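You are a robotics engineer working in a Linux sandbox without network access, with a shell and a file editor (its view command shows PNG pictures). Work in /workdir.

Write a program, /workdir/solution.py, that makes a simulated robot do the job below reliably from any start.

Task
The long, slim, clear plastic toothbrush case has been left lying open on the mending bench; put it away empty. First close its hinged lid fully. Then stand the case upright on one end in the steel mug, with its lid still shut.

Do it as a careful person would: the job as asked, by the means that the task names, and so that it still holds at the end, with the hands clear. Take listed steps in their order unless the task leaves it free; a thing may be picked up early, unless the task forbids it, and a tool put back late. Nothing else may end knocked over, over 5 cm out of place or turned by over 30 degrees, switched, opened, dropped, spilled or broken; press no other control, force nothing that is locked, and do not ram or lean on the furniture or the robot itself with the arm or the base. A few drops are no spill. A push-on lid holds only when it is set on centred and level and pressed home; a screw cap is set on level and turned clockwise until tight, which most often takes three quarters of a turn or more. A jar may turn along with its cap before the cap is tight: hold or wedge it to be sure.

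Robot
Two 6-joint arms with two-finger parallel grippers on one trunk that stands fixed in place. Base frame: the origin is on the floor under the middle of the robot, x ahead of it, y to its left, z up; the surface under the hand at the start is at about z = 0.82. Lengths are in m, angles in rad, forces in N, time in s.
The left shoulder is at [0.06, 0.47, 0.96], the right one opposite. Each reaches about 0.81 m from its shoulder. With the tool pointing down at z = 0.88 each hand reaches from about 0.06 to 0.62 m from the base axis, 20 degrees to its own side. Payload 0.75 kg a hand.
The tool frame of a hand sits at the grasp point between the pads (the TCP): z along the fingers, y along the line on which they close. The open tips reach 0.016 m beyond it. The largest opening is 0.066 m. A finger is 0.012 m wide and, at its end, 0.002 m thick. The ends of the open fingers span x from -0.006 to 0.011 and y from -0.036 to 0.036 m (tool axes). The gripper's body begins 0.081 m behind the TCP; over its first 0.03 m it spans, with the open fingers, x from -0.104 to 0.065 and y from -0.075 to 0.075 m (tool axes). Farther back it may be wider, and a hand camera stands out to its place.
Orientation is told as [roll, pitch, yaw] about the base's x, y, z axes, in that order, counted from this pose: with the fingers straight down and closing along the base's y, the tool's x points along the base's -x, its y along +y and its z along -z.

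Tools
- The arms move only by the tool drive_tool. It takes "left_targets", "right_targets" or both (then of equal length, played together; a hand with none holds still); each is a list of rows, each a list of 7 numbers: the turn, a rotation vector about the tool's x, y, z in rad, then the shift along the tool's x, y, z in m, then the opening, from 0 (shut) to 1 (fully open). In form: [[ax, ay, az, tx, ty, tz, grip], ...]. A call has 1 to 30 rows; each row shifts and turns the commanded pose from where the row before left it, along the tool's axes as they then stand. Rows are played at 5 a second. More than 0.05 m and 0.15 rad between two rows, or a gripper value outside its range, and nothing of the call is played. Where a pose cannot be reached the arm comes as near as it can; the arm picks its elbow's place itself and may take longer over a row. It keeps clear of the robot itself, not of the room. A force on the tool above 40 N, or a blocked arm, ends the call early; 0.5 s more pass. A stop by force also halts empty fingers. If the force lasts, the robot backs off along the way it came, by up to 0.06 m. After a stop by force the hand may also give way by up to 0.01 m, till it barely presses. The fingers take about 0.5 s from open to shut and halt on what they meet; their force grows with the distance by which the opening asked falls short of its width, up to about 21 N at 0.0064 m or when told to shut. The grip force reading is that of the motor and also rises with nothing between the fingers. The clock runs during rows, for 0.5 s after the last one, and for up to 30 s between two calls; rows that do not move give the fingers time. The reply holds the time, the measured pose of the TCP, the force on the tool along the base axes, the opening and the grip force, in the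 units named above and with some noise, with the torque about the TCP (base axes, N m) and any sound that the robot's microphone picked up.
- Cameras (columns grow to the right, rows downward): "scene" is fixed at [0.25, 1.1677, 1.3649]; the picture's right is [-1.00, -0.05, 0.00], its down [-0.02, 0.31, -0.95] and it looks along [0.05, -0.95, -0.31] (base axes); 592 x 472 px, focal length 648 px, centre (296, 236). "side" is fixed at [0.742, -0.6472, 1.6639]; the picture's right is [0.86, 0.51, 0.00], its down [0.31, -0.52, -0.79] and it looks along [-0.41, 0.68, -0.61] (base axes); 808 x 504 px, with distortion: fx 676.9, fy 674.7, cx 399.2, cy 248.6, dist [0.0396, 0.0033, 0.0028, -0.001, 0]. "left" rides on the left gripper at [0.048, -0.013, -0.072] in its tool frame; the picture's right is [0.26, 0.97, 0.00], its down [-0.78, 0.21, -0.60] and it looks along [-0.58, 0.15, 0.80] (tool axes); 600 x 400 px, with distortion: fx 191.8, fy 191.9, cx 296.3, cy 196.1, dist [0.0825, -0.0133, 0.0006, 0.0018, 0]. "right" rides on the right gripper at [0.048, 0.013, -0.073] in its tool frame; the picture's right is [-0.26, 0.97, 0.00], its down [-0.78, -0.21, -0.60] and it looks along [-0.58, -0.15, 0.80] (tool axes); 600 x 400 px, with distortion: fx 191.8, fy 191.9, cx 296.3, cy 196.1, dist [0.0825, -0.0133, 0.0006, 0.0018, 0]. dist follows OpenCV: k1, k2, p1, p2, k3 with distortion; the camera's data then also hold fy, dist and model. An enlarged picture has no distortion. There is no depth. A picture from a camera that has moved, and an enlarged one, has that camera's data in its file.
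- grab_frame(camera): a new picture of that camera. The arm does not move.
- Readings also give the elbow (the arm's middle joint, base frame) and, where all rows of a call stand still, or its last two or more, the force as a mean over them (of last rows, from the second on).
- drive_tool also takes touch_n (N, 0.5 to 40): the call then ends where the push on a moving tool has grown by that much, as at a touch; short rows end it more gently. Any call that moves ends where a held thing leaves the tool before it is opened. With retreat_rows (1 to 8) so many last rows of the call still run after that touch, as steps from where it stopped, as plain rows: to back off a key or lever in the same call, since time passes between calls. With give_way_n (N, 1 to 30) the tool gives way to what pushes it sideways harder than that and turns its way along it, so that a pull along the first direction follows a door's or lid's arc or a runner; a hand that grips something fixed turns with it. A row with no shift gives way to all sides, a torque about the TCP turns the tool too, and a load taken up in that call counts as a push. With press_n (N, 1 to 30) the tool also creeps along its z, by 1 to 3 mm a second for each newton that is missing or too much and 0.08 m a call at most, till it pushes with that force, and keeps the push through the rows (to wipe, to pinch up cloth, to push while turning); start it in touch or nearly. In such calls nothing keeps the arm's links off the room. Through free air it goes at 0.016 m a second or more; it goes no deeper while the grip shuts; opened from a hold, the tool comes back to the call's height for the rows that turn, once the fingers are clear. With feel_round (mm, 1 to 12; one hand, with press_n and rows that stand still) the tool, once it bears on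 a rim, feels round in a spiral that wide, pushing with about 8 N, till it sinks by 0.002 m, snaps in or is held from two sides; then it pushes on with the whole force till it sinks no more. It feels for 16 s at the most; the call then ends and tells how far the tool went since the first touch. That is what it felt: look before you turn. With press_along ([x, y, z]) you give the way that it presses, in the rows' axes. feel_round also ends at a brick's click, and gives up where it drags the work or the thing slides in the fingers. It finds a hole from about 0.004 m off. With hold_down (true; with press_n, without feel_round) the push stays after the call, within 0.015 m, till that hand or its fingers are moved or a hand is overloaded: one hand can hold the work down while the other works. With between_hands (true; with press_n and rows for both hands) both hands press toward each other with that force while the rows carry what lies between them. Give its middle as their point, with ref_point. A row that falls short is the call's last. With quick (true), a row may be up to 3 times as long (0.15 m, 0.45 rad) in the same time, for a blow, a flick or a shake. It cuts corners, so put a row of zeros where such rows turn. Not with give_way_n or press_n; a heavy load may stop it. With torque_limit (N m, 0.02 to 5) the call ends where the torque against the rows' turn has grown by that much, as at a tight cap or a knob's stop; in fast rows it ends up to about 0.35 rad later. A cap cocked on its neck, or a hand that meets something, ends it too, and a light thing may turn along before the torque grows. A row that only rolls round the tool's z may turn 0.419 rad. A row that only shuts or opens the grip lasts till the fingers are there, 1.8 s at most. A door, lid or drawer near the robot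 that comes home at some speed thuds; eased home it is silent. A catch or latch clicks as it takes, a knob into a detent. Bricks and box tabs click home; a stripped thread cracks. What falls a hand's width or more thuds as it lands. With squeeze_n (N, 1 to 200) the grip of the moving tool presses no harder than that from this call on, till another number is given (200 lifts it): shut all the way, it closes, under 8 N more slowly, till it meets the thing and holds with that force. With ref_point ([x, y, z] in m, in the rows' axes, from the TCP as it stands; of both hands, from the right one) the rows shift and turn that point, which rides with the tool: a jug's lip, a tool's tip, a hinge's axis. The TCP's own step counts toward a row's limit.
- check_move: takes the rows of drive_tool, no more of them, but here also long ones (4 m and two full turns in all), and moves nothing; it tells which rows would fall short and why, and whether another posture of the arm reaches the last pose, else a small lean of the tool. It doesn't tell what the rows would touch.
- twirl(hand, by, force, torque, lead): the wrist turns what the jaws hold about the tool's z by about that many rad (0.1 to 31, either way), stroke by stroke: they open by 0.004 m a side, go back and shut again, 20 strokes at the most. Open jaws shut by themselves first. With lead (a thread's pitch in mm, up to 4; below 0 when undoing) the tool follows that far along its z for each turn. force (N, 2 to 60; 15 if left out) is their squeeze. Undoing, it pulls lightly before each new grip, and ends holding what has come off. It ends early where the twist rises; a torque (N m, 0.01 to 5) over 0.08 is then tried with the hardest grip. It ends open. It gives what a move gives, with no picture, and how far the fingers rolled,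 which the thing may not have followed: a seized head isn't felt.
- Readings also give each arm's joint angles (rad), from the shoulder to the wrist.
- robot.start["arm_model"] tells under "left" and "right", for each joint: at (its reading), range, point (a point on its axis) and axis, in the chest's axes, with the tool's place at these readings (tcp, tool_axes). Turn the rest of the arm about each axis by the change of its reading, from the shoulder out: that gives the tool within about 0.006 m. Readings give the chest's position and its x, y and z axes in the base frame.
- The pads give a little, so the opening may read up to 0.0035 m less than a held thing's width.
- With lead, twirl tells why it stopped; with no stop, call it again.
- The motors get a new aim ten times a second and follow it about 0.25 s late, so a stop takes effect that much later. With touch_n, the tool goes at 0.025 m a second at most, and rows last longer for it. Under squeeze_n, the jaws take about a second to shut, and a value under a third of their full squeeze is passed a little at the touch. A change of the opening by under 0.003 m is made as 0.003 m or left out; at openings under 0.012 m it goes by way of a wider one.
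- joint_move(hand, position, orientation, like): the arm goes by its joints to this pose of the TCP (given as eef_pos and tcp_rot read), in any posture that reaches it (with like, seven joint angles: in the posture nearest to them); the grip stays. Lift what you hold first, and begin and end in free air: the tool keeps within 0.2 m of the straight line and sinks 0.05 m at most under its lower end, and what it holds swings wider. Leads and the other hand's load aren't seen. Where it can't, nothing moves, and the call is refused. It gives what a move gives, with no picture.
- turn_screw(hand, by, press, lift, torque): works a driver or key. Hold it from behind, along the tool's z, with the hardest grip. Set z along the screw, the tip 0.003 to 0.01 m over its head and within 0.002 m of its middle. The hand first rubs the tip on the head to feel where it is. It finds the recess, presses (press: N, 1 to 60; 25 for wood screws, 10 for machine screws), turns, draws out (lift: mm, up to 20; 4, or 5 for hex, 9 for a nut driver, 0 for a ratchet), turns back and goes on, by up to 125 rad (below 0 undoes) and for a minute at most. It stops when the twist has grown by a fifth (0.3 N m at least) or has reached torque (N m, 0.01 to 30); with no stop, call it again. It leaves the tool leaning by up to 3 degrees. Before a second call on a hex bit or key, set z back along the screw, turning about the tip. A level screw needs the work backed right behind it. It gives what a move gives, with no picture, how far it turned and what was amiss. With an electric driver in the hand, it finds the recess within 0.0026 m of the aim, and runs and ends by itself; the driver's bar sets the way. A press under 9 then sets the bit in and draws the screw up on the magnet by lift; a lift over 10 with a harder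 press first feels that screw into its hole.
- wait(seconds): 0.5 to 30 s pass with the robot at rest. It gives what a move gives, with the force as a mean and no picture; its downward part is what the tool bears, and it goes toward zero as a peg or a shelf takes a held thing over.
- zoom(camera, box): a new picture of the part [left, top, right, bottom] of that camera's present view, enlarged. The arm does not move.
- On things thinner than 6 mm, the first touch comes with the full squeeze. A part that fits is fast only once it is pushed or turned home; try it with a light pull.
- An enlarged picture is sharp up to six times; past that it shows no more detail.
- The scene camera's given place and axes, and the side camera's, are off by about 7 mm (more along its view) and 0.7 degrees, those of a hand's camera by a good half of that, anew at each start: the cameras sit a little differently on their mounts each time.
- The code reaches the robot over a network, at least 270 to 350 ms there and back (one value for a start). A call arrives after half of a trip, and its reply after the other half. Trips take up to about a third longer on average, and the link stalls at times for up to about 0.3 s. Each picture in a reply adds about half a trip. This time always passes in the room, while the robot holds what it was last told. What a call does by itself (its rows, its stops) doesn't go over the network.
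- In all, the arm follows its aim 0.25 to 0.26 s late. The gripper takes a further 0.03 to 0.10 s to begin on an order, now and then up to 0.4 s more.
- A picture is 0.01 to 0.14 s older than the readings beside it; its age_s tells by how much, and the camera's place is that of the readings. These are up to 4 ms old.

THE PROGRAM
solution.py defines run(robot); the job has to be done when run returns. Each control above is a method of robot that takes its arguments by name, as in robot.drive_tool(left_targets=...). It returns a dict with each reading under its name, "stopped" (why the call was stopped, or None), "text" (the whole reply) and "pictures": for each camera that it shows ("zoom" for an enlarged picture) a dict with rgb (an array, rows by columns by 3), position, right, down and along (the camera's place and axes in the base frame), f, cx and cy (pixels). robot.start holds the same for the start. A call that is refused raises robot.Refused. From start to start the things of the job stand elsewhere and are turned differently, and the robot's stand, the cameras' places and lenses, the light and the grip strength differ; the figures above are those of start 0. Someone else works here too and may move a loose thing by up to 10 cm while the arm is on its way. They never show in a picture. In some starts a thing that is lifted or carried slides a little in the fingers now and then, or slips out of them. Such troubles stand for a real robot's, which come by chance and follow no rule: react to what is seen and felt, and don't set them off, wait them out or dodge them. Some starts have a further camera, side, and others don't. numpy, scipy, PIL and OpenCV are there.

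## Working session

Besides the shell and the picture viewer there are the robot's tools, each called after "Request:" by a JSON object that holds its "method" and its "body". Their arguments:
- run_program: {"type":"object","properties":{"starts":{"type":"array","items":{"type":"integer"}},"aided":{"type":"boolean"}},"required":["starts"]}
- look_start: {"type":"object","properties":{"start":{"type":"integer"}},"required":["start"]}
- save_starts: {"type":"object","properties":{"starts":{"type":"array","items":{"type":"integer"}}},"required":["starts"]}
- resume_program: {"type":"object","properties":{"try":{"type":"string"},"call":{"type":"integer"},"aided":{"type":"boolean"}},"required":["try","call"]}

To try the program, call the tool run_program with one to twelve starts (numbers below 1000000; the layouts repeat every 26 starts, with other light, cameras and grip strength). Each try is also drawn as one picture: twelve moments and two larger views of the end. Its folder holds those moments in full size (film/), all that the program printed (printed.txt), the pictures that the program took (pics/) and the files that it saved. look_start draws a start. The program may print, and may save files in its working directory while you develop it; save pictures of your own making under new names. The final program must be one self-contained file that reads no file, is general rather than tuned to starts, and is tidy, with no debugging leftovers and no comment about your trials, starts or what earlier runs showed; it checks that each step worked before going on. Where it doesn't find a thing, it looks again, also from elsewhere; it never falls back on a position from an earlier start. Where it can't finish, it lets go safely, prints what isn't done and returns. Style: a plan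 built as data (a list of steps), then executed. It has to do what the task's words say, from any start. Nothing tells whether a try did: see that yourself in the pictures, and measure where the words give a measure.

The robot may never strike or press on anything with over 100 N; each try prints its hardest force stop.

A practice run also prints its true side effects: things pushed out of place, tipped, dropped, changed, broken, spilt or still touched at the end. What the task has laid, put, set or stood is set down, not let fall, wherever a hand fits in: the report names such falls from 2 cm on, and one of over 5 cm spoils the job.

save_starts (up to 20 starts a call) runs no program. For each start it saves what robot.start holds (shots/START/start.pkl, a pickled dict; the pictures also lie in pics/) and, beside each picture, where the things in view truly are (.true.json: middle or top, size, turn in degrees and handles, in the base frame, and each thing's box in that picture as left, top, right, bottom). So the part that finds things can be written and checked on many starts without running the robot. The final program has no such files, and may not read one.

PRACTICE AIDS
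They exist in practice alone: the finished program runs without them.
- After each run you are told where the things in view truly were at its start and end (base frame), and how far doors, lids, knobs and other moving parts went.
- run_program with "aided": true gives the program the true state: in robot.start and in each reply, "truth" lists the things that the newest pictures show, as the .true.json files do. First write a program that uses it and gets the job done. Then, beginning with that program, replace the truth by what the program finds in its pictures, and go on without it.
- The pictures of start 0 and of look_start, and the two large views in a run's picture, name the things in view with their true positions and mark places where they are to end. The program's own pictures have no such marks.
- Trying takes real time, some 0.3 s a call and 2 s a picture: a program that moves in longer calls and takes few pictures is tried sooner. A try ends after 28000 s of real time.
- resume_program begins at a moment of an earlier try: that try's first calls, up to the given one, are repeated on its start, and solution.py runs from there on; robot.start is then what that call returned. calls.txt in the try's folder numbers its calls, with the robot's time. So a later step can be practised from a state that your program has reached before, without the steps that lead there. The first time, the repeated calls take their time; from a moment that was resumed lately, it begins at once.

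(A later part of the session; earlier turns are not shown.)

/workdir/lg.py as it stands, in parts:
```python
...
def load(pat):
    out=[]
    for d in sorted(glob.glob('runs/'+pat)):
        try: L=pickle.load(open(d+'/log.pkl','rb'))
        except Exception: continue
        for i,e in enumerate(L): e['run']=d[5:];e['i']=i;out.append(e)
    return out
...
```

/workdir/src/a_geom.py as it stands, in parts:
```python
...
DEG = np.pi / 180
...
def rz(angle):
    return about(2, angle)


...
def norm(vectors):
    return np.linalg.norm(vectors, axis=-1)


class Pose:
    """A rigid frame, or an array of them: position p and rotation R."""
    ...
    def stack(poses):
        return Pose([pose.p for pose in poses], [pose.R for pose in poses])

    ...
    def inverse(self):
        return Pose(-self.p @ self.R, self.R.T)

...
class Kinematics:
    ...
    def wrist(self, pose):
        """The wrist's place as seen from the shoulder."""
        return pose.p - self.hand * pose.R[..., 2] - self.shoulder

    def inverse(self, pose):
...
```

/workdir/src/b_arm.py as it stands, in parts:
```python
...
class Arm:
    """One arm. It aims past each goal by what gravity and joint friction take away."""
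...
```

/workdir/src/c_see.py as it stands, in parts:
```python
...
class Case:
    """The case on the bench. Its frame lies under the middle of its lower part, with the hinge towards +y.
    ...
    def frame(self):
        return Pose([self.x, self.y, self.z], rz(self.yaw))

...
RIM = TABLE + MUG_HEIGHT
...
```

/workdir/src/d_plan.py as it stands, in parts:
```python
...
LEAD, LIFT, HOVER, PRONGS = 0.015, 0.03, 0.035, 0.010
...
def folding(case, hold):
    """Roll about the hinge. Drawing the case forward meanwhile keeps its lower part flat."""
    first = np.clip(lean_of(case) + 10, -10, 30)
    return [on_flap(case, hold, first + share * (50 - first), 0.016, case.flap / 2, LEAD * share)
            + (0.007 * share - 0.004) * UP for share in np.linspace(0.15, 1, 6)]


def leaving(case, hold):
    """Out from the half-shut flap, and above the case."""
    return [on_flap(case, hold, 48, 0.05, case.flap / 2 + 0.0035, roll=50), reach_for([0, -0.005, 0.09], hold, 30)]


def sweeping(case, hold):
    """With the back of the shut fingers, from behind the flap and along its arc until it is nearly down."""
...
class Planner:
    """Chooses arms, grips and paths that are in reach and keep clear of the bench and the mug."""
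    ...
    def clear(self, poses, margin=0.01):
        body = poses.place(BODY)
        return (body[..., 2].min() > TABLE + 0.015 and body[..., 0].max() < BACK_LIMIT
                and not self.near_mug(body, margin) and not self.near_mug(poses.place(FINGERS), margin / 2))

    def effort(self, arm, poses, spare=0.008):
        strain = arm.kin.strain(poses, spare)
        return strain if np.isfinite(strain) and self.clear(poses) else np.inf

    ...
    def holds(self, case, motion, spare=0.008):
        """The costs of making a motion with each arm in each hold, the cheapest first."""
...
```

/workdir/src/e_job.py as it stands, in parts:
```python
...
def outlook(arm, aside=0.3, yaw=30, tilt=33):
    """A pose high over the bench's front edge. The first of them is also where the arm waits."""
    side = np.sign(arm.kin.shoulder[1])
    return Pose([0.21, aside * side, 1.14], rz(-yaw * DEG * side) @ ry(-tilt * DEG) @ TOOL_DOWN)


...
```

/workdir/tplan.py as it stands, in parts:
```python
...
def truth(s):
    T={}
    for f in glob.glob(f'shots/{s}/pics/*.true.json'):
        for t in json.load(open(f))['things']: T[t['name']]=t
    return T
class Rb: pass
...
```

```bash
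        seen = self.case.parts()[0].inverse() @ arm.pose
        self.grip = Pose(seen.p * [1, 0, 1], ry(np.arctan2(-seen.R[0, 2], -seen.R[2, 2])) @ rz(hold.flip) @ TOOL_DOWN)

    def relay(self):
        """Move the shut case to where a hand can take it to the mug, unless it lies so already."""
        takers = self.planner.takers()
        if any(np.isfinite(option[0]) for option in self.planner.taking(self.case.frame, takers)):
            return
        arm, hold, spot = self.planner.relaying(self.case, takers)
        self.clasp(arm, hold)
        self.ferry(spot, gripping(self.case, hold)[-1])
        self.grip = None
        self.let_go()
        self.locate()

    def take(self):
        options = self.planner.taking(self.case.frame, self.planner.takers())
        arm, hold, end = cheapest(options, "no arm can take the case to the mug")
        self.case = replace(self.case, yaw=self.case.yaw + end, roll=0.0)
        self.clasp(arm, hold)
        arm.line(arm.target + 0.04 * UP, step=0.012)

    def face_mug(self):
        options = [(cost + 0.2 * self.planner.travel(self.arm, upright(self.planner.rim, heading, HOVER) @ self.grip), heading)
                   for cost, heading in self.planner.headings(self.arm, self.grip, 0.004)]
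        self.heading, = cheapest(options, "the hand cannot stand the case in the mug in this grip")

    def erect(self):
        """Turn the case upright beside the mug and see how it sits in the fingers."""
        arm = self.arm
        self.face_mug()
        for pose in self.planner.backdrops(arm, self.heading, self.grip)[:9:3]:
            self.go(arm, pose, self.grip.inverse())
            end = (arm.pose @ self.grip.inverse() @ Pose([LENGTH / 2 - 0.01, 0, TRAY])).p
            agreement, grip = fit_held(self.look_closely(end), arm.pose, self.grip)
            if agreement > 0.5:
                self.grip = grip
                break
        self.face_mug()

    def spot_rim(self, slack):
        rim = self.planner.rim
        clarity, rim = fit_rim(self.look_closely(rim), rim, slack)
        if clarity < 0.33:
            raise Setback("the mug is not where it was")
        self.planner.rim = rim

    def aim(self):
        """Bring the case's lower end over the middle of the mug."""
        arm, planner = self.arm, self.planner
        self.go(arm, sighting(arm, planner.rim, self.heading) @ self.grip, self.grip.inverse())
        self.spot_rim(0.04)
        for height in (0.025, 0.012, 0.012, 0.012):
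            arm.line(upright(planner.rim, self.heading, height) @ self.grip, step=0.012)
            self.spot_rim(0.015)
            miss = (upright(planner.rim, self.heading, height) @ self.grip).p - arm.pose.p
            if height < 0.02 and norm(miss[:2]) < 0.003:
                break
        arm.line(upright(planner.rim, self.heading, 0.008) @ self.grip, step=0.006)

    def lower(self):
        """Lower the case until it stands on the mug's floor."""
        arm, top = self.arm, self.arm.target
        touched = self.sink(np.r_[0.012:0.04:0.006, 0.055, 0.07, 0.078:0.112:0.005])
        if touched is None or touched < 0.06:
            arm.line(top + HOVER * UP)
            raise Setback("the case did not reach the mug's floor")

    def release(self):
        arm, self.grip = self.arm, None
        self.look(arm.name)
        arm.set_grip(0.044)
        arm.set_grip(JAWS)
        arm.line(backed(arm.target, 0.03), backed(arm.target, 0.08), step=0.012)

    def check(self):
        self.look(self.arm.name)
        self.park()
        for camera in self.robot.start["pictures"]:
            self.look(camera)


Step = namedtuple("Step", "name action aim resume due", defaults=[lambda job: True])
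PLAN = [
    Step("unfold", Job.unfold_arms, "clear the cameras' view", "unfold"),
    Step("survey", Job.survey, "find the case and the mug", "survey"),
    Step("locate", Job.locate, "look the case over", "survey"),
    Step("fold", Job.fold, "fold the lid forward", "locate", lambda job: job.case.opening > FOLDED),
    Step("sweep", Job.sweep, "lay the lid down", "locate", lambda job: job.case.opening > LAID),
    Step("press", Job.press, "press the lid home", "locate", lambda job: not job.latched),
    Step("relay", Job.relay, "bring the case within reach of the mug", "locate"),
    Step("take", Job.take, "take the case", "locate"),
    Step("erect", Job.erect, "turn the case upright", "survey"),
    Step("aim", Job.aim, "bring the case over the mug", "survey"),
    Step("lower", Job.lower, "lower the case into the mug", "erect"),
    Step("release", Job.release, "let go of the case", "check"),
    Step("check", Job.check, "see that the case stands in the mug", "survey"),
]
MAX_SETBACKS = 12


def run(robot):
    job, names = Job(robot), [step.name for step in PLAN]
    index = setbacks = 0
    while index < len(PLAN):
        step = PLAN[index]
        try:
            if step.due(job):
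                step.action(job)
            index += 1
        except (Setback, robot.Refused) as setback:
            setbacks += 1
            print(f"{step.name}: {setback}")
            resume = step.resume
            if resume == "erect" and job.arm.opening < 0.025:
                resume = "survey"
            if resume != "erect" or setbacks == MAX_SETBACKS:
                with suppress(Setback, robot.Refused):
                    job.let_go()
            if setbacks == MAX_SETBACKS:
                print("Not done: " + "; ".join(step.aim for step in PLAN[index:]))
                return
            index = names.index(resume)
    print("Done: the case is shut and stands in the mug.")
E
python - <<'E'
s=open('src/a_geom.py').read()
s=s.replace('MUG_RADIUS, MUG_HEIGHT, MUG_FLOOR, MUG_HANDLE = 0.035, 0.088, 0.007, 0.081','MUG_RADIUS, MUG_HEIGHT, MUG_DEPTH, MUG_HANDLE = 0.035, 0.088, 0.081, 0.081')
s=s.replace('from itertools import product','from itertools import chain, product').replace('from dataclasses','from contextlib import suppress\nfrom dataclasses')
s=s.replace('''class Kinematics:''','''def camera_of(picture):
    return Pose(picture["position"], np.column_stack([picture[axis] for axis in ("right", "down", "along")]))


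class Kinematics:''')
open('src/a_geom.py','w').write(s)
s=open('src/c_see.py').read()
s=s.replace('''def camera_of(picture):
    return Pose(picture["position"], np.column_stack([picture[axis] for axis in ("right", "down", "along")]))


''','')
s=s.replace('''    agreement, numbers = max(
        (fit_outline(view, lambda numbers: [tool @ slid(numbers).inverse()], [rounded_box(TRAY + LID)],
                     [0, 0, 0, 0, swing, 0], [0.012, 0.002, 0.005, 0.03, 0.1, 0.03], 25)
         for swing in (0, -0.15, 0.15, -0.3, 0.3)), key=lambda fit: fit[0])
''','''    fits = [fit_outline(view, lambda numbers: [tool @ slid(numbers).inverse()], [rounded_box(TRAY + LID)],
                        [0, 0, 0, 0, swing, 0], [0.012, 0.002, 0.005, 0.03, 0.1, 0.03], 25)
            for swing in (0, -0.15, 0.15, -0.3, 0.3)]
    agreement, numbers = max(fits, key=lambda fit: fit[0] - 0.3 * abs(fit[1][4]))
''')
open('src/c_see.py','w').write(s)
s=open('src/b_arm.py').read()
s=s.replace('''        self.grip, self.heard = 1.0, ""
''','''        self.mount = self.pose.inverse() @ camera_of(robot.start["pictures"][name])
        self.grip, self.heard = 1.0, ""
''').replace('''    def losses(''','''    @property
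    def force(self):
        return self.reading[self.name + "_contact_force"]

    def losses(''')
open('src/b_arm.py','w').write(s)
E
cat > src/x_dev.py <<'E'


import pickle, time, traceback
np.set_printoptions(precision=4, suppress=True, linewidth=200)
class DEV:
    T = {}; log = []; out = open('trace.txt', 'w'); step = ''; job = None
def upd(r):
    for t in r.get('truth') or []: DEV.T[t['name']] = t
def say(*a): DEV.out.write(' '.join(map(str, a)) + '\n'); DEV.out.flush()
I = lambda v: '[' + ' '.join('%.0f' % x for x in v) + ']'
def show(c): return '%.3f %.3f z%+.0f y%.0f op%.0f b%d r%.0f p%.0f'%(c.x,c.y,1000*(c.z-TABLE),wrap(c.yaw)/DEG,c.opening/DEG,c.bottom*1000,c.roll/DEG,c.pitch/DEG)
def state():
    c = DEV.T.get('toothbrush travel case'); l = DEV.T.get('travel case lid'); m = DEV.T.get('steel mug')
    return '| %s y%s t%s lid %s mug %s' % (I(1000 * np.array(c['centre'])), c.get('yaw'), c.get('tilt'), l and l['now'], m and I(1000 * (m['centre'][:2] + 0.023 * rz(m['yaw'] * DEG)[:2, 0]))) if c else ''
_follow = Arm.follow
def follow(s, path, **k):
    try: _follow(s, path, **k)
    finally:
        r = s.reading; upd(r)
        extra = [x for x in r['text'].split('\n') if not x.startswith(('left', 'right', 'time', 'chest')) or 'reach' in x]
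        say('  ', r['time'], s.name[0], len(path), I(1000 * s.pose.p), 'lag', I(1000 * s.lag), 'F', I(s.force), 'w', s.opening, state(), extra or '')
Arm.follow = follow
class Spy:
    def __init__(s, robot): s.r = robot
    def __getattr__(s, k): return getattr(s.r, k)
    def keep(s, q, cam, key):
        upd(q); j = DEV.job; a = [a for a in j.arms if a.name == cam]
        DEV.log.append(dict(tag=DEV.step, cam=cam, zoom=key == 'zoom', pic=q['pictures'][key], T=dict(DEV.T), reading={k: v for k, v in (a[0].reading if a else {}).items() if k not in ('pictures', 'truth')},
                            case=vars(j.case).copy(), rim=j.planner.rim, grip=j.grip and (j.grip.p, j.grip.R)))
        return q
    def grab_frame(s, camera): return s.keep(s.r.grab_frame(camera=camera), camera, camera)
    def zoom(s, camera, box): return s.keep(s.r.zoom(camera=camera, box=box), camera, 'zoom')
def spy(name, text):
    f = globals()[name]
    def g(*a, **k):
        t = time.process_time(); r = f(*a, **k); say(' #%d' % (len(DEV.log) - 1), name, text(r, *a), '%.1fs' % (time.process_time() - t)); return r
    globals()[name] = g
spy('find_case', lambda r, *a: '%.2f %s' % (r[0], show(r[1])))
spy('find_mug', lambda r, *a: '%.2f %s' % r)
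spy('fit_rim', lambda r, *a: '%.2f %s' % r)
spy('fit_held', lambda r, v, t, g: '%.2f end moved %s' % (r[0], I(1000 * ((g @ r[1].inverse()).place(np.array([[.097, 0, .0165]]))[0] - [.097, 0, .0165]))))
_track = Job.track
def track(s, hinge):
    global fit_case
    f = fit_case
    def g(*a): r = f(*a); say(' #%d' % (len(DEV.log) - 1), 'track %.2f' % r[0], show(r[1])); return r
    fit_case = g
    try: _track(s, hinge)
    finally: fit_case = f
Job.track = track
def wrapped(step):
    def action(job):
        DEV.step, DEV.job = step.name, job; say(step.name.upper())
        try: step.action(job)
        except Setback as e: say('SETBACK', e); raise
    return step._replace(action=action)
PLAN = [wrapped(step) for step in PLAN]
_run = run
def run(robot):
    upd(robot.start)
    try: _run(Spy(robot))
    except Exception: print(traceback.format_exc()[-1200:])
    finally: pickle.dump(DEV.log, open('log.pkl', 'wb'))
E
cat > build.sh <<'E'
cd /workdir; cat src/a_geom.py src/b_arm.py src/c_see.py src/d_plan.py src/e_job.py > final.py; cat final.py src/x_dev.py > solution.py; python -m pyflakes final.py 2>/dev/null; python -c "import ast;ast.parse(open('solution.py').read())"
E
sh build.sh
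cat > tplan.py <<'E'
import json,glob,pickle,time,sys
exec(open('final.py').read())
np.set_printoptions(precision=3,suppress=True)
def truth(s):
    T={}
    for f in glob.glob(f'shots/{s}/pics/*.true.json'):
        for t in json.load(open(f))['things']: T[t['name']]=t
    return T
class Rb: pass
for s in range(26):
    T=truth(s);r=Rb();r.start=pickle.load(open(f'shots/{s}/start.pkl','rb'))
    arms=[Arm(r,h) for h in('left','right')];P=Planner(arms)
    for a in arms:
        a.goal=a.kin.inverse(outlook(a))
        if s==0: print([a.kin.strain(outlook(a).towards(outlook(a,*o),0.04)) for o in OUTLOOKS])
    c,m=T['toothbrush travel case'],T['steel mug']
    P.rim=np.r_[np.array(m['centre'][:2])+0.023*rz(m['yaw']*DEG)[:2,0],RIM]
    b=T.get('toothbrush',{'centre':[.42,-.3]})['centre']
    P.bare=lambda X:((X[:,0]>0.28)&(X[:,0]<0.54)&~((abs(X[:,0]-b[0])<0.03)&(abs(X[:,1]-b[1])<0.11))).mean()
    case=Case(*c['centre'][:2],c['yaw']*DEG,110*DEG)
    t=time.time();o='%d case %.2f %.2f %d mug %s '%(s,case.x,case.y,c['yaw'],P.rim[:2])
    H=lambda a,h:'%s p%d f%d s%.2f '%(a.name[0],round(h.pitch/DEG),h.flip>0,h.shift)
    try:
        va,vp=P.view(case.frame.p+[0,0,0.02],case.yaw);o+='view %s | '%va.name[0]
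        arm,hold,spot=P.closing(case)
        o+='close '+H(arm,hold)
        if spot: 
            case=case.at(spot);o+='-> %.2f %.2f %d '%(case.x,case.y,case.yaw/DEG)
        case=replace(case.at(case.frame@Pose([0,-LEAD,0])),opening=8*DEG); arm.goal=arm.kin.inverse(case.frame@leaving(case,hold)[1])
        o+='press '+H(*cheapest(P.holds(case,lambda c,h:pressing(c,h,.026),.004),'press'))
        tk=P.takers()
        try: arm,hold,end=cheapest(P.taking(case.frame,tk),'')
        except Setback:
            arm,hold,spot=P.relaying(case,tk);case=case.at(spot);o+='RELAY %s-> %.2f %.2f %d '%(arm.name[0],case.x,case.y,case.yaw/DEG)
            arm,hold,end=cheapest(P.taking(case.frame,tk),'')
        g=gripping(case,hold)[-1];cost,hd=min(P.headings(arm,g,.004))
        o+='| take '+H(arm,hold)+'%.2f '%cost
        arm.goal=arm.kin.inverse(case.frame@Pose(R=rz(end))@g+0.04*UP)
        B=P.backdrops(arm,hd,g)
        path=P.route(arm,B[0],g.inverse());p=(arm.kin.forward(path)@g.inverse()).p
        o+='B%d rows %d zmax %.2f xmin %.2f'%(len(B),len(path),p[:,2].max(),p[:,0].min())
    except Setback as e: o+='FAIL '+str(e)
    print(o,'%.1fs'%(time.time()-t))
E
python tplan.py
```

```text
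[np.float64(0.11408186033499136), np.float64(0.2671945154398757), np.float64(0.16571980069979958), np.float64(0.1495022877875859)]
[np.float64(0.1143634993515863), np.float64(0.26795185460822524), np.float64(0.16604024119702335), np.float64(0.14981020487542077)]
0 case 0.39 0.03 83 mug [0.441 0.278] view l | close l p10 f1 s0.00 -> 0.33 0.07 98 press l p0 f1 s0.00 | take l p-30 f0 s-0.03 0.04 B19 rows 21 zmax 1.07 xmin 0.34 0.6s
1 case 0.40 -0.03 100 mug [0.389 0.315] view r | close r p-10 f0 s-0.04 -> 0.33 -0.07 85 press r p0 f0 s0.00 | take l p-30 f0 s-0.03 0.07 B19 rows 21 zmax 1.07 xmin 0.35 0.8s
2 case 0.44 -0.06 -132 mug [0.362 0.192] view r | close r p10 f1 s0.04 press r p10 f1 s0.00 | take r p-20 f0 s-0.03 0.85 B16 rows 33 zmax 1.12 xmin 0.44 0.2s
3 case 0.41 0.01 18 mug [0.454 0.338] view r | close r p-20 f0 s-0.04 press r p-10 f0 s0.00 | take l p-30 f0 s-0.03 0.04 B19 rows 28 zmax 1.04 xmin 0.42 0.3s
4 case 0.36 -0.09 75 mug [0.34  0.215] view r | close r p-10 f0 s0.00 press r p0 f0 s0.00 | take l p-30 f0 s-0.03 0.05 B19 rows 21 zmax 1.07 xmin 0.35 0.2s
5 case 0.43 0.06 165 mug [0.478 0.172] view l | close r p10 f1 s0.04 -> 0.36 -0.06 -105 press r p0 f1 s0.00 | take l p-30 f0 s-0.03 0.07 B18 rows 21 zmax 1.07 xmin 0.35 0.8s
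6 case 0.44 -0.08 -13 mug [0.456 0.136] view r | close r p-30 f1 s-0.04 press r p0 f1 s0.00 | take r p-20 f0 s-0.03 0.78 B16 rows 39 zmax 1.12 xmin 0.35 0.5s
7 case 0.42 0.07 -139 mug [0.5   0.301] view r | close r p20 f1 s0.04 -> 0.36 0.03 -109 press l p0 f0 s0.00 | take l p-30 f0 s-0.03 0.04 B19 rows 19 zmax 1.07 xmin 0.35 0.3s
8 case 0.44 -0.31 138 mug [0.441 0.063] view r | close r p30 f1 s0.00 press r p0 f1 s0.00 | take r p-30 f0 s-0.03 0.34 B16 rows 41 zmax 1.10 xmin 0.45 0.5s
9 case 0.43 -0.23 20 mug [0.501 0.15 ] view r | close r p0 f0 s0.00 press r p0 f0 s0.00 RELAY r-> 0.39 -0.08 -25 | take l p-30 f0 s-0.03 0.09 B19 rows 30 zmax 1.11 xmin 0.39 1.0s
10 case 0.46 -0.16 119 mug [0.384 0.046] view r | close r p-10 f1 s0.00 -> 0.33 -0.24 89 press r p0 f1 s0.00 | take r p-30 f0 s-0.03 0.20 B15 rows 25 zmax 1.12 xmin 0.35 1.3s
11 case 0.39 -0.26 103 mug [0.358 0.043] view r | close r p0 f0 s0.00 -> 0.33 -0.30 88 press r p0 f0 s0.00 | take r p-30 f0 s-0.03 0.14 B16 rows 25 zmax 1.11 xmin 0.35 0.7s
12 case 0.43 0.08 132 mug [0.424 0.259] view l | close l p20 f1 s0.00 -> 0.39 -0.00 132 press l p10 f1 s0.00 | take l p-30 f0 s-0.03 0.04 B19 rows 26 zmax 1.07 xmin 0.40 0.3s
13 case 0.38 -0.22 -99 mug [ 0.511 -0.005] view r | close r p0 f1 s0.00 press r p0 f1 s0.00 | take r p-30 f0 s-0.03 0.30 B16 rows 26 zmax 1.11 xmin 0.36 0.2s
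14 case 0.40 -0.14 51 mug [0.347 0.1  ] view r | close r p-10 f0 s0.00 press r p0 f0 s0.00 | take r p-20 f0 s-0.03 0.20 B18 rows 30 zmax 1.09 xmin 0.37 0.2s
15 case 0.39 0.11 -151 mug [0.404 0.305] view l | close l p20 f0 s0.00 press l p0 f0 s0.00 | take l p-30 f0 s-0.03 0.05 B19 rows 33 zmax 1.08 xmin 0.38 0.2s
16 case 0.41 -0.07 -49 mug [0.527 0.264] view l | close l p-30 f0 s-0.04 press r p0 f0 s0.00 | take l p-30 f0 s-0.03 0.06 B19 rows 26 zmax 1.08 xmin 0.40 0.2s
17 case 0.46 -0.06 81 mug [0.374 0.217] view r | close r p-10 f0 s0.00 -> 0.33 -0.10 81 press r p0 f0 s0.00 | take l p-30 f0 s-0.03 0.04 B19 rows 21 zmax 1.08 xmin 0.34 0.5s
18 case 0.46 -0.00 -142 mug [0.457 0.304] view r | close r p10 f1 s0.04 -> 0.39 -0.00 -112 press r p10 f1 s0.00 | take l p-30 f0 s-0.03 0.04 B19 rows 19 zmax 1.07 xmin 0.38 0.3s
19 case 0.33 -0.05 -92 mug [0.429 0.283] view r | close r p10 f1 s0.00 press r p0 f1 s0.00 | take l p-30 f0 s-0.03 0.04 B19 rows 21 zmax 1.07 xmin 0.32 0.2s
20 case 0.44 -0.10 166 mug [0.534 0.263] view r | close r p10 f1 s0.00 -> 0.36 -0.06 -104 press r p0 f1 s0.00 | take l p-30 f0 s-0.03 0.07 B18 rows 20 zmax 1.07 xmin 0.35 1.4s
21 case 0.37 -0.25 -143 mug [ 0.398 -0.043] view r | close r p0 f1 s0.04 press r p0 f1 s0.00 | take r p-20 f0 s-0.03 0.07 B19 rows 31 zmax 1.11 xmin 0.37 0.2s
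22 case 0.35 -0.17 76 mug [0.471 0.212] view r | close r p-10 f0 s0.00 -> 0.33 -0.13 91 press r p0 f0 s0.00 | take l p-30 f0 s-0.03 0.05 B19 rows 23 zmax 1.07 xmin 0.35 0.9s
23 case 0.41 -0.06 174 mug [0.393 0.272] view r | close r p10 f1 s0.00 -> 0.36 -0.06 -111 press r p0 f1 s0.00 | take l p-30 f0 s-0.03 0.05 B19 rows 20 zmax 1.07 xmin 0.35 0.4s
24 case 0.43 0.05 -61 mug [0.393 0.416] view l | close l p-10 f0 s-0.04 press l p-10 f0 s0.00 | take l p-30 f0 s-0.03 0.09 B18 rows 22 zmax 1.07 xmin 0.41 0.2s
25 case 0.36 -0.31 59 mug [ 0.476 -0.115] view r | close r p0 f0 s0.00 press r p0 f0 s0.00 | take r p-30 f0 s-0.03 0.09 B19 rows 26 zmax 1.10 xmin 0.37 0.2s
```

```bash
cd /workdir; cat > t3.py <<'E'
exec(open('tplan.py').read().split('for s in range(26)')[0])
for s in (0,1,5,7,10,11,12,17,18,20,22,23):
    T=truth(s);r=Rb();r.start=pickle.load(open(f'shots/{s}/start.pkl','rb'))
    arms=[Arm(r,h) for h in('left','right')];P=Planner(arms)
    for a in arms: a.goal=a.kin.inverse(outlook(a))
    c,m=T['toothbrush travel case'],T['steel mug']
    P.rim=np.r_[np.array(m['centre'][:2])+0.023*rz(m['yaw']*DEG)[:2,0],RIM]
    case=Case(*c['centre'][:2],c['yaw']*DEG,110*DEG);half=replace(case,opening=55*DEG)
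    o=[]
    for cost,arm,hold in P.holds(case,pinching):
        later=[p+[0,-LEAD,0] for p in leaving(half,hold)+sweeping(half,hold)]; al=folding(case,hold)+later
        poses=case.frame@Pose.stack(al); k=arm.kin
        st=k.upper+k.fore-0.008-norm(k.wrist(poses)); q=k.inverse(poses); room=np.minimum(q-k.low,k.high-q)
        o.append((-min(st.min(),room.min()/5),'%s p%d f%d s%.2f c%.1f+%.1f st%.3f@%d room%.2f j%d clear%d'%(arm.name[0],round(hold.pitch/DEG),hold.flip>0,hold.shift,cost,P.effort(arm,poses),st.min(),st.argmin(),room.min(),room.min(0).argmin(),P.clear(poses))))
    print(s,c['centre'][:2],c['yaw'],*[x[1] for x in sorted(o)[:2]],sep=' | ')
E
python t3.py
```

```text
0 | [0.387, 0.029] | 83.0 | r p-40 f0 s-0.04 c3.9+0.6 st0.047@6 room0.21 j1 clear1 | r p-40 f1 s-0.04 c3.9+0.6 st0.047@6 room0.21 j1 clear1
1 | [0.403, -0.027] | 100.0 | l p40 f0 s0.04 c3.9+0.6 st0.047@6 room0.20 j1 clear1 | l p40 f1 s0.04 c4.0+0.6 st0.047@6 room0.20 j1 clear1
5 | [0.426, 0.063] | 165.0 | l p10 f1 s0.04 c1.1+inf st0.086@0 room0.46 j4 clear0 | l p0 f1 s0.04 c1.5+inf st0.057@0 room0.40 j1 clear0
7 | [0.424, 0.07] | -139.0 | r p40 f0 s0.04 c4.2+0.7 st0.043@6 room0.19 j1 clear1 | r p40 f1 s0.04 c3.8+0.7 st0.043@6 room0.19 j1 clear1
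10 | [0.461, -0.158] | 119.0 | r p-40 f0 s0.04 c3.5+inf st-0.060@6 room-0.25 j1 clear0 | r p-40 f1 s0.04 c3.2+inf st-0.060@6 room-0.25 j1 clear0
11 | [0.392, -0.259] | 103.0 | r p-40 f0 s0.04 c3.5+inf st0.070@6 room0.24 j4 clear0 | r p-40 f1 s0.04 c3.2+inf st0.070@6 room0.24 j4 clear0
12 | [0.435, 0.08] | 132.0 | l p20 f1 s0.04 c1.3+inf st0.123@6 room0.48 j4 clear0 | l p10 f1 s0.04 c0.8+inf st0.086@6 room0.39 j1 clear0
17 | [0.458, -0.061] | 81.0 | r p-40 f0 s-0.04 c3.7+inf st0.034@6 room0.15 j1 clear0 | r p-40 f1 s-0.04 c3.6+inf st0.034@6 room0.15 j1 clear0
18 | [0.456, -0.003] | -142.0 | r p30 f1 s0.04 c2.3+0.4 st0.057@6 room0.27 j1 clear1 | r p40 f1 s0.00 c3.4+0.6 st0.059@6 room0.15 j4 clear1
20 | [0.441, -0.097] | 166.0 | r p40 f0 s0.04 c3.3+inf st-0.020@6 room-0.21 j1 clear1 | r p40 f1 s0.04 c3.3+inf st-0.020@6 room-0.21 j1 clear1
22 | [0.354, -0.169] | 76.0 | r p-20 f0 s0.00 c1.1+0.2 st0.105@6 room0.41 j4 clear1 | r p-20 f1 s0.00 c1.3+0.2 st0.105@6 room0.41 j4 clear1
23 | [0.405, -0.06] | 174.0 | r p40 f0 s0.04 c3.3+inf st-0.014@6 room-0.21 j1 clear1 | r p40 f1 s0.04 c3.3+inf st-0.014@6 room-0.21 j1 clear1
```

Request:
{"method": "run_program", "body": {"starts": [0,2,9,12], "aided": true}}

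```text
start 0: the program ran to its end; ended at 142 s after 96 calls; force stops 0; side effects: none; picture: runs/012_start0/film.png
truly, at the start (base frame, m): travel case lid middle [0.355, 0.033, 0.856], turned to 110.0 degrees (shut 0.0, open 110.0); toothbrush travel case middle [0.387, 0.029, 0.831], turned 83.0 degrees; steel mug middle [0.432, 0.257, 0.864], turned 66.0 degrees; toothbrush middle [0.451, -0.3, 0.828], turned 90.0 degrees; stitch length dial middle [0.684, -0.125, 1.053], turned to 60.0 degrees (shut 0.0, open 180.0); notions tray middle [0.595, -0.13, 0.83], turned -90.0 degrees; thread tension dial middle [0.689, 0.155, 1.058], turned to 90.0 degrees (shut 0.0, open 180.0); striped hem sample middle [0.603, 0.027, 0.821], its own corners [[0.57, 0.097, 0.822], [0.561, -0.032, 0.822], [0.634, -0.043, 0.821], [0.643, 0.087, 0.821]], 100% lying open; sewing start button middle [0.697, 0.148, 1.01], slid to -0.0 (shut 0.0, open 0.003); sewing machine power switch middle [0.687, -0.118, 0.92], slid to 0.0 (shut 0.0, open 0.014); thimble middle [0.563, -0.27, 0.831], turned 90.0 degrees
truly, at the end (base frame, m): travel case lid middle [0.424, 0.272, 0.921], turned to 0.0 degrees (shut 0.0, open 110.0); toothbrush travel case middle [0.443, 0.279, 0.921], turned -100.0 degrees; steel mug middle [0.432, 0.259, 0.864], turned 70.0 degrees; toothbrush middle [0.451, -0.3, 0.828], turned 90.0 degrees
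truly, parts that move: travel case lid turns from 0 (shut) to 110 (open) degrees: 110 at the start, -0 to 110 on the way, 0 at the end; stitch length dial turns from 0 (shut) to 180 (open) degrees: 60 at the start, 60 to 60 on the way, 60 at the end; thread tension dial turns from 0 (shut) to 180 (open) degrees: 90 at the start, 90 to 90 on the way, 90 at the end; sewing start button slides from 0 (shut) to 3 (open) mm: -0 at the start, -0 to -0 on the way, -0 at the end; sewing machine power switch slides from 0 (shut) to 14 (open) mm: 0 at the start, 0 to 0 on the way, 0 at the end; needle bar slides from 0 (shut) to 10 (open) mm: 0 at the start, 0 to 0 on the way, 0 at the end; presser foot lever slides from 0 (shut) to 14 (open) mm: 0 at the start, 0 to 0 on the way, 0 at the end; ultrasonic start button slides from 0 (shut) to 3 (open) mm: -0 at the start, -0 to -0 on the way, -0 at the end
Done: the case is shut and stands in the mug.

start 2: the program ran to its end; ended at 131 s after 94 calls; force stops 0; side effects: none; picture: runs/012_start2/film.png
truly, at the start (base frame, m): travel case lid middle [0.468, -0.079, 0.856], turned to 110.0 degrees (shut 0.0, open 110.0); toothbrush travel case middle [0.444, -0.057, 0.831], turned -132.0 degrees; steel mug middle [0.374, 0.212, 0.864], turned -120.0 degrees; toothbrush middle [0.42, -0.263, 0.828], turned 90.0 degrees; thread tension dial middle [0.689, 0.155, 1.058], turned to 90.0 degrees (shut 0.0, open 180.0); stitch length dial middle [0.684, -0.125, 1.053], turned to 60.0 degrees (shut 0.0, open 180.0); striped hem sample middle [0.603, 0.027, 0.821], its own corners [[0.57, 0.097, 0.822], [0.561, -0.032, 0.822], [0.634, -0.043, 0.821], [0.643, 0.087, 0.821]], 100% lying open; notions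 tray middle [0.595, -0.13, 0.83], turned -90.0 degrees; thimble middle [0.563, -0.27, 0.831], turned 90.0 degrees; sewing start button middle [0.697, 0.148, 1.01], slid to -0.0 (shut 0.0, open 0.003); brass button middle [0.59, -0.25, 0.824], turned 90.0 degrees; denim patch middle [0.604, 0.227, 0.821], its own corners [[0.558, 0.289, 0.821], [0.563, 0.169, 0.822], [0.647, 0.166, 0.821], [0.642, 0.286, 0.821]], 100% lying open
truly, at the end (base frame, m): travel case lid middle [0.352, 0.181, 0.921], turned to 0.0 degrees (shut 0.0, open 110.0); toothbrush travel case middle [0.367, 0.195, 0.921], turned 57.0 degrees; steel mug middle [0.373, 0.211, 0.864], turned -119.0 degrees; toothbrush middle [0.42, -0.263, 0.828], turned 90.0 degrees
truly, parts that move: travel case lid turns from 0 (shut) to 110 (open) degrees: 110 at the start, -0 to 110 on the way, 0 at the end; thread tension dial turns from 0 (shut) to 180 (open) degrees: 90 at the start, 90 to 90 on the way, 90 at the end; stitch length dial turns from 0 (shut) to 180 (open) degrees: 60 at the start, 60 to 60 on the way, 60 at the end; sewing start button slides from 0 (shut) to 3 (open) mm: -0 at the start, -0 to -0 on the way, -0 at the end; sewing machine power switch slides from 0 (shut) to 14 (open) mm: 0 at the start, 0 to 0 on the way, 0 at the end; ultrasonic start button slides from 0 (shut) to 3 (open) mm: -0 at the start, -0 to -0 on the way, -0 at the end; sewing hand wheel turns from 0 (shut) to 360 (open) degrees: -0 at the start, -0 to -0 on the way, -0 at the end; needle bar slides from 0 (shut) to 10 (open) mm: 0 at the start, 0 to 0 on the way, 0 at the end
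Done: the case is shut and stands in the mug.

start 9: the program ran to its end; ended at 145 s after 97 calls; force stops 0; side effects: none; picture: runs/012_start9/film.png
truly, at the start (base frame, m): travel case lid middle [0.423, -0.196, 0.856], turned to 110.0 degrees (shut 0.0, open 110.0); toothbrush travel case middle [0.434, -0.227, 0.831], turned 20.0 degrees; steel mug middle [0.479, 0.157, 0.864], turned -17.0 degrees; toothbrush middle [0.42, -0.42, 0.828], turned 90.0 degrees; stitch length dial middle [0.684, -0.125, 1.053], turned to 60.0 degrees (shut 0.0, open 180.0); thimble middle [0.563, -0.27, 0.831], turned 90.0 degrees; striped hem sample middle [0.603, 0.027, 0.821], its own corners [[0.57, 0.097, 0.822], [0.561, -0.032, 0.822], [0.634, -0.043, 0.821], [0.643, 0.087, 0.821]], 100% lying open; thread tension dial middle [0.689, 0.155, 1.058], turned to 90.0 degrees (shut 0.0, open 180.0); ultrasonic start button middle [0.582, -0.42, 0.873], slid to -0.0 (shut 0.0, open 0.003); sewing start button middle [0.697, 0.148, 1.01], slid to -0.0 (shut 0.0, open 0.003); brass button middle [0.59, -0.25, 0.824], turned 90.0 degrees; notions tray middle [0.595, -0.13, 0.83], turned -90.0 degrees
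truly, at the end (base frame, m): travel case lid middle [0.488, 0.143, 0.921], turned to 0.0 degrees (shut 0.0, open 110.0); toothbrush travel case middle [0.504, 0.154, 0.921], turned -33.0 degrees; steel mug middle [0.479, 0.157, 0.864], turned -17.0 degrees; toothbrush middle [0.42, -0.42, 0.828], turned 90.0 degrees
truly, parts that move: travel case lid turns from 0 (shut) to 110 (open) degrees: 110 at the start, -0 to 110 on the way, 0 at the end; stitch length dial turns from 0 (shut) to 180 (open) degrees: 60 at the start, 60 to 60 on the way, 60 at the end; thread tension dial turns from 0 (shut) to 180 (open) degrees: 90 at the start, 90 to 90 on the way, 90 at the end; ultrasonic start button slides from 0 (shut) to 3 (open) mm: -0 at the start, -0 to -0 on the way, -0 at the end; sewing start button slides from 0 (shut) to 3 (open) mm: -0 at the start, -0 to -0 on the way, -0 at the end; sewing hand wheel turns from 0 (shut) to 360 (open) degrees: -0 at the start, -0 to -0 on the way, -0 at the end; sewing machine power switch slides from 0 (shut) to 14 (open) mm: 0 at the start, 0 to 0 on the way, 0 at the end; needle bar slides from 0 (shut) to 10 (open) mm: 0 at the start, 0 to 0 on the way, 0 at the end
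fold: the case is not where it was
Done: the case is shut and stands in the mug.

start 12: the program ran to its end; ended at 132 s after 92 calls; force stops 0; side effects: none; picture: runs/012_start12/film.png
truly, at the start (base frame, m): travel case lid middle [0.411, 0.058, 0.856], turned to 110.0 degrees (shut 0.0, open 110.0); toothbrush travel case middle [0.435, 0.08, 0.831], turned 132.0 degrees; steel mug middle [0.404, 0.247, 0.864], turned 32.0 degrees; toothbrush middle [0.42, -0.224, 0.828], turned 90.0 degrees; bobbin middle [0.575, 0.36, 0.826], turned 90.0 degrees; spare bobbin middle [0.572, 0.4, 0.826], turned 90.0 degrees; thread tension dial middle [0.689, 0.155, 1.058], turned to 90.0 degrees (shut 0.0, open 180.0); denim patch middle [0.603, 0.227, 0.821], its own corners [[0.558, 0.289, 0.821], [0.563, 0.169, 0.822], [0.647, 0.166, 0.821], [0.642, 0.286, 0.821]], 100% lying open; thread spool middle [0.575, 0.47, 0.845], turned 90.0 degrees; stitch length dial middle [0.684, -0.125, 1.053], turned to 60.0 degrees (shut 0.0, open 180.0); sewing start button middle [0.697, 0.148, 1.01], slid to -0.0 (shut 0.0, open 0.003); striped hem sample middle [0.603, 0.027, 0.821], its own corners [[0.57, 0.097, 0.822], [0.561, -0.032, 0.822], [0.634, -0.043, 0.821], [0.643, 0.087, 0.821]], 100% lying open; notions tray middle [0.595, -0.13, 0.83], turned -90.0 degrees; bobbin winder switch middle [0.642, 0.437, 0.872], slid to 0.0 (shut 0.0, open 0.014); thread spool middle [0.575, 0.52, 0.845], turned 90.0 degrees; sewing machine power switch middle [0.688, -0.118, 0.92], slid to 0.0 (shut 0.0, open 0.014)
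truly, at the end (base frame, m): travel case lid middle [0.425, 0.27, 0.921], turned to 0.0 degrees (shut 0.0, open 110.0); toothbrush travel case middle [0.428, 0.25, 0.921], turned -135.0 degrees; steel mug middle [0.404, 0.247, 0.864], turned 32.0 degrees; toothbrush middle [0.42, -0.224, 0.828], turned 90.0 degrees
truly, parts that move: travel case lid turns from 0 (shut) to 110 (open) degrees: 110 at the start, -0 to 110 on the way, 0 at the end; thread tension dial turns from 0 (shut) to 180 (open) degrees: 90 at the start, 90 to 90 on the way, 90 at the end; stitch length dial turns from 0 (shut) to 180 (open) degrees: 60 at the start, 60 to 60 on the way, 60 at the end; sewing start button slides from 0 (shut) to 3 (open) mm: -0 at the start, -0 to -0 on the way, -0 at the end; bobbin winder switch slides from 0 (shut) to 14 (open) mm: 0 at the start, 0 to 0 on the way, 0 at the end; sewing machine power switch slides from 0 (shut) to 14 (open) mm: 0 at the start, 0 to 0 on the way, 0 at the end; needle bar slides from 0 (shut) to 10 (open) mm: 0 at the start, 0 to 0 on the way, 0 at the end; winder chuck turns from 0 (shut) to 360 (open) degrees: 0 at the start, 0 to 0 on the way, 0 at the end
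Done: the case is shut and stands in the mug.
```

```bash
cd /workdir; cut -c1-170 runs/012_start0/trace.txt
```

```text
UNFOLD
   2.8 l 1 [210 299 1137] lag [-1 -0 0] F [5 -5 6] w 0.0 | [387 29 831] y83.0 t0 lid 110.0 mug [441 278] 
   6.9 r 1 [210 -298 1135] lag [-0 0 -1] F [1 5 3] w 0.0 | [387 29 831] y83.0 t0 lid 110.0 mug [441 278] 
SURVEY
 #3 find_case 0.96 0.381 -0.002 z-2 y82 op112 b22 r0 p-0 1.4s
 #3 find_case 0.99 0.385 0.047 z-7 y85 op114 b22 r0 p0 1.6s
 #3 find_case 0.99 0.401 0.026 z-22 y76 op113 b22 r-1 p-0 1.6s
 #3 find_case 0.99 0.372 0.053 z-24 y82 op106 b22 r-0 p-1 1.7s
 #3 find_mug 2.40 [0.444 0.272 0.908] 0.2s
LOCATE
   19.0 l 13 [379 112 943] lag [-1 0 1] F [-12 11 -1] w 0.0659 | [387 29 831] y83.0 t0 lid 110.0 mug [441 278] 
 #4 find_case 1.00 0.382 0.034 z-3 y78 op111 b22 r-0 p-1 1.6s
FOLD
   24.9 l 13 [211 300 1140] lag [1 -0 0] F [6 -5 8] w 0.0 | [387 29 831] y83.0 t0 lid 110.0 mug [441 278] 
   28.8 r 14 [332 -9 922] lag [-0 -0 1] F [-10 -18 -2] w 0.0659 | [387 29 831] y83.0 t0 lid 110.0 mug [441 278] 
 #5 track 0.98 0.387 0.035 z+1 y84 op113 b22 r-0 p-0
   30.6 r 2 [342 -13 923] lag [0 1 -2] F [-1 -1 -8] w 0.0659 | [387 29 831] y83.0 t0 lid 110.0 mug [441 278] 
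 #6 track 0.99 0.387 0.035 z+1 y84 op112 b22 r-0 p-0
   32.6 r 3 [347 -10 899] lag [-0 -1 1] F [1 4 6] w 0.0659 | [387 29 831] y83.0 t0 lid 110.0 mug [441 278] 
 #7 track 0.97 0.387 0.034 z+1 y84 op111 b22 r-0 p-0
   34.6 r 2 [350 -8 885] lag [-0 -1 -1] F [-1 -0 5] w 0.0659 | [387 29 831] y83.0 t0 lid 110.0 mug [441 278] 
 #8 track 0.95 0.387 0.034 z+1 y84 op111 b22 r-0 p-0
   36.3 r 2 [352 -6 873] lag [-0 -1 1] F [-0 1 6] w 0.0659 | [387 29 831] y83.0 t0 lid 110.0 mug [441 278] 
 #9 track 0.94 0.386 0.034 z+2 y84 op112 b22 r0 p-0
   37.9 r 1 [354 -7 873] lag [2 -2 -0] F [4 5 3] w 0.0659 | [387 29 831] y83.0 t0 lid 110.0 mug [441 278] 
   39.4 r 1 [352 -6 872] lag [1 -1 -1] F [3 7 3] w 0.0092 | [397 27 832] y82.0 t2 lid 110.0 mug [441 278] 
   41.7 r 7 [312 -30 893] lag [-1 -0 -5] F [10 18 -3] w 0.0092 | [368 -15 853] y61.0 t2 lid 110.0 mug [441 278] 
   43.6 r 5 [312 -30 875] lag [-1 0 1] F [2 2 6] w 0.0092 | [369 -14 836] y61.0 t3 lid 110.0 mug [441 278] 
   44.8 r 2 [312 -29 871] lag [-1 1 4] F [1 3 10] w 0.0092 | [369 -14 832] y61.0 t3 lid 110.0 mug [441 278] 
   48.2 r 12 [356 -48 874] lag [-1 3 8] F [-18 -12 6] w 0.0089 | [383 -17 831] y61.0 t0 lid 60.0 mug [441 278] 
   49.4 r 1 [358 -51 870] lag [2 1 4] F [-5 -5 4] w 0.0259 | [383 -17 831] y61.0 t0 lid 59.9 mug [441 278] 
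   51.0 r 4 [378 -62 890] lag [1 -0 2] F [-17 -11 0] w 0.0259 | [383 -17 831] y61.0 t0 lid 59.9 mug [441 278] 
   52.7 r 4 [365 -57 915] lag [-0 -0 -5] F [18 14 -2] w 0.0659 | [383 -17 831] y61.0 t0 lid 59.9 mug [441 278] 
 #10 track 0.98 0.385 -0.013 z+3 y63 op58 b22 r-2 p-0
SWEEP
   54.3 r 1 [378 -58 926] lag [1 -1 0] F [-17 -13 -2] w 0.0659 | [383 -17 831] y61.0 t0 lid 59.9 mug [441 278] 
 #11 track 0.97 0.385 -0.013 z+2 y63 op60 b22 r-1 p0
   55.9 r 1 [379 -58 925] lag [3 -1 -0] F [4 3 6] w 0.0659 | [383 -17 831] y61.0 t0 lid 59.9 mug [441 278] 
   57.3 r 1 [379 -58 923] lag [2 -2 -3] F [5 4 5] w 0.0 | [383 -17 831] y61.0 t0 lid 59.9 mug [441 278] 
   59.3 r 6 [350 -42 890] lag [2 -0 0] F [2 2 6] w 0.0 | [383 -17 831] y61.0 t0 lid 59.9 mug [441 278] 
   63.0 r 14 [381 -58 873] lag [-1 1 0] F [17 14 -1] w 0.0 | [387 -19 831] y63.0 t0 lid 5.6 mug [441 278] 
   65.2 r 7 [376 -57 908] lag [-0 0 -4] F [17 17 -1] w 0.0 | [387 -19 831] y63.0 t0 lid 6.2 mug [441 278] 
   66.6 r 1 [376 -57 908] lag [-1 0 -4] F [14 16 -2] w 0.0659 | [387 -19 831] y63.0 t0 lid 6.2 mug [441 278] 
 #12 track 1.00 0.389 -0.016 z+1 y64 op5 b22 r-2 p-1
PRESS
   68.3 r 2 [393 -22 912] lag [-1 -0 1] F [-16 -18 -3] w 0.0659 | [387 -19 831] y63.0 t0 lid 6.2 mug [441 278] 
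 #13 track 1.00 0.391 -0.014 z-1 y64 op6 b22 r-2 p0
   70.5 r 3 [396 -18 882] lag [-1 1 2] F [3 4 6] w 0.0659 | [387 -19 831] y63.0 t0 lid 6.2 mug [441 278] 
 #14 track 1.00 0.391 -0.014 z-1 y64 op6 b22 r-3 p-0
   72.1 r 1 [396 -19 879] lag [-1 0 -1] F [-5 -5 2] w 0.0659 | [387 -19 831] y63.0 t0 lid 6.2 mug [441 278] 
   73.5 r 1 [396 -19 879] lag [-1 1 -1] F [-15 -17 -2] w 0.0095 | [387 -19 831] y63.0 t0 lid 6.2 mug [441 278] 
   75.1 r 4 [400 -19 876] lag [1 1 8] F [-1 -3 11] w 0.0092 | [389 -19 832] y63.0 t3 lid 4.4 mug [441 278] 
   76.5 r 3 [402 -19 874] lag [2 2 12] F [2 2 15] w 0.0089 | [389 -18 832] y63.0 t3 lid -0.0 mug [441 278] ['heard: click']
   78.2 r 4 [401 -27 892] lag [1 -0 -5] F [-1 0 -8] w 0.0095 | [389 -19 831] y63.0 t0 lid -0.0 mug [441 278] 
RELAY
TAKE
   82.1 r 15 [210 -298 1139] lag [0 2 -1] F [6 6 8] w 0.0 | [389 -19 831] y63.0 t0 lid -0.0 mug [441 278] 
   86.1 l 16 [424 54 904] lag [1 2 2] F [-16 13 -0] w 0.0659 | [389 -19 831] y63.0 t0 lid -0.0 mug [441 278] 
 #15 track 0.93 0.385 -0.013 z-4 y-122 op0 b22 r3 p2
   88.0 l 3 [415 36 874] lag [-1 -0 1] F [-17 16 -0] w 0.0659 | [389 -19 831] y63.0 t0 lid -0.0 mug [441 278] 
 #16 track 0.84 0.384 -0.013 z-3 y-123 op0 b22 r1 p1
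   89.8 l 2 [411 26 860] lag [1 -1 3] F [-9 9 4] w 0.0659 | [389 -19 831] y63.0 t0 lid -0.0 mug [441 278] 
 #17 track 0.77 0.384 -0.013 z-1 y-123 op0 b22 r0 p1
   91.7 l 2 [406 18 845] lag [1 -1 3] F [-5 7 4] w 0.0659 | [389 -19 831] y63.0 t0 lid -0.0 mug [441 278] 
 #18 track 0.56 0.385 -0.014 z-2 y-123 op0 b22 r1 p1
   93.3 l 1 [406 17 842] lag [0 -1 1] F [-17 16 2] w 0.0659 | [389 -19 831] y63.0 t0 lid -0.0 mug [441 278] 
   95.0 l 1 [407 16 842] lag [1 -2 1] F [-15 14 1] w 0.0351 | [390 -20 831] y62.0 t0 lid -0.0 mug [441 278] 
   96.6 l 4 [405 18 878] lag [-1 0 -3] F [-2 2 -8] w 0.0351 | [387 -17 867] y62.0 t0 lid -0.0 mug [441 278] 
ERECT
   101.2 l 19 [399 360 1078] lag [-0 -1 0] F [1 -2 6] w 0.0351 | [409 363 1037] y101.0 t89 lid 0.0 mug [441 278] 
 #19 fit_held 0.49 end moved [3 -2 2] 0.1s
   103.1 l 2 [385 397 1076] lag [1 -1 -1] F [7 -10 3] w 0.0351 | [394 400 1036] y97.0 t89 lid 0.0 mug [441 278] 
 #20 fit_held 0.66 end moved [10 -3 1] 0.1s
AIM
   105.4 l 4 [437 302 1086] lag [-1 -0 -1] F [-7 10 -5] w 0.0351 | [448 305 1045] y111.0 t90 lid 0.0 mug [441 278] 
 #21 fit_rim 0.61 [0.438 0.293 0.904] 0.1s
   107.2 l 2 [429 289 1072] lag [-1 -1 -1] F [3 -1 5] w 0.0351 | [440 292 1031] y111.0 t90 lid 0.0 mug [441 278] 
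 #22 fit_rim 0.57 [0.439 0.292 0.908] 0.1s
   108.7 l 1 [430 288 1063] lag [-1 -1 -1] F [2 -2 6] w 0.0351 | [441 291 1022] y112.0 t90 lid 0.0 mug [441 278] 
 #23 fit_rim 0.58 [0.439 0.291 0.908] 0.1s
   110.4 l 1 [430 287 1059] lag [-1 -1 -1] F [1 -1 6] w 0.0351 | [441 290 1018] y112.0 t90 lid 0.0 mug [441 278] 
LOWER
   111.8 l 3 [430 286 1047] lag [-0 -2 -1] F [1 -3 5] w 0.0351 | [442 290 1006] y113.0 t90 lid 0.0 mug [441 278] 
   113.0 l 2 [430 286 1041] lag [-1 -2 -2] F [0 -2 6] w 0.0351 | [441 290 999] y113.0 t90 lid 0.0 mug [441 278] 
   114.2 l 2 [430 287 1035] lag [-1 -1 -1] F [0 -2 6] w 0.0351 | [441 291 994] y113.0 t90 lid 0.0 mug [441 278] 
   115.6 l 2 [430 286 1029] lag [-0 -2 -1] F [0 -3 6] w 0.0351 | [442 290 988] y113.0 t90 lid 0.0 mug [441 278] 
   116.8 l 2 [430 287 1024] lag [-1 -1 -1] F [0 -2 6] w 0.0351 | [441 291 982] y113.0 t90 lid 0.0 mug [441 278] 
   118.5 l 4 [430 287 1004] lag [-1 -1 -1] F [1 -2 6] w 0.0351 | [441 291 963] y114.0 t90 lid 0.0 mug [441 278] 
   119.9 l 3 [431 286 989] lag [-0 -2 -1] F [1 -3 6] w 0.0351 | [442 290 948] y114.0 t90 lid 0.0 mug [441 278] 
   121.3 l 2 [430 286 981] lag [-1 -2 -2] F [-1 -2 4] w 0.0351 | [441 291 939] y114.0 t90 lid 0.0 mug [441 279] 
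   122.3 l 1 [430 286 976] lag [-1 -2 -1] F [0 -4 7] w 0.0351 | [441 290 935] y112.0 t90 lid -0.0 mug [441 279] 
   123.4 l 1 [430 286 972] lag [-1 -2 -1] F [1 -3 5] w 0.0351 | [441 291 930] y113.0 t90 lid -0.0 mug [440 279] 
   124.5 l 1 [430 286 967] lag [-1 -2 -0] F [1 -4 6] w 0.0351 | [441 291 926] y112.0 t90 lid -0.0 mug [440 281] 
   125.5 l 1 [430 286 964] lag [-1 -2 1] F [1 -3 9] w 0.0351 | [441 291 922] y115.0 t90 lid -0.0 mug [440 281] 
   126.6 l 1 [431 286 964] lag [0 -2 6] F [-1 -2 12] w 0.0351 | [443 291 922] y114.0 t90 lid 0.0 mug [440 281] 
   127.8 l 1 [430 286 964] lag [-1 -2 2] F [1 2 -8] w 0.0351 | [441 291 922] y107.0 t89 lid -0.0 mug [440 281] 
RELEASE
   129.7 l 1 [431 286 964] lag [-0 -2 2] F [1 -0 -4] w 0.044 | [441 288 922] y116.0 t90 lid 0.0 mug [440 281] 
   130.9 l 1 [431 286 965] lag [-0 -2 3] F [1 -1 -5] w 0.0659 | [444 281 921] y-64.0 t90 lid 0.0 mug [440 281] 
   133.3 l 8 [367 262 1001] lag [1 -1 -1] F [1 2 -10] w 0.0659 | [443 279 921] y-100.0 t90 lid 0.0 mug [440 281] 
CHECK
   139.6 l 24 [210 299 1141] lag [-0 -1 1] F [3 -1 -9] w 0.0 | [443 279 921] y-100.0 t90 lid 0.0 mug [440 281] 
```

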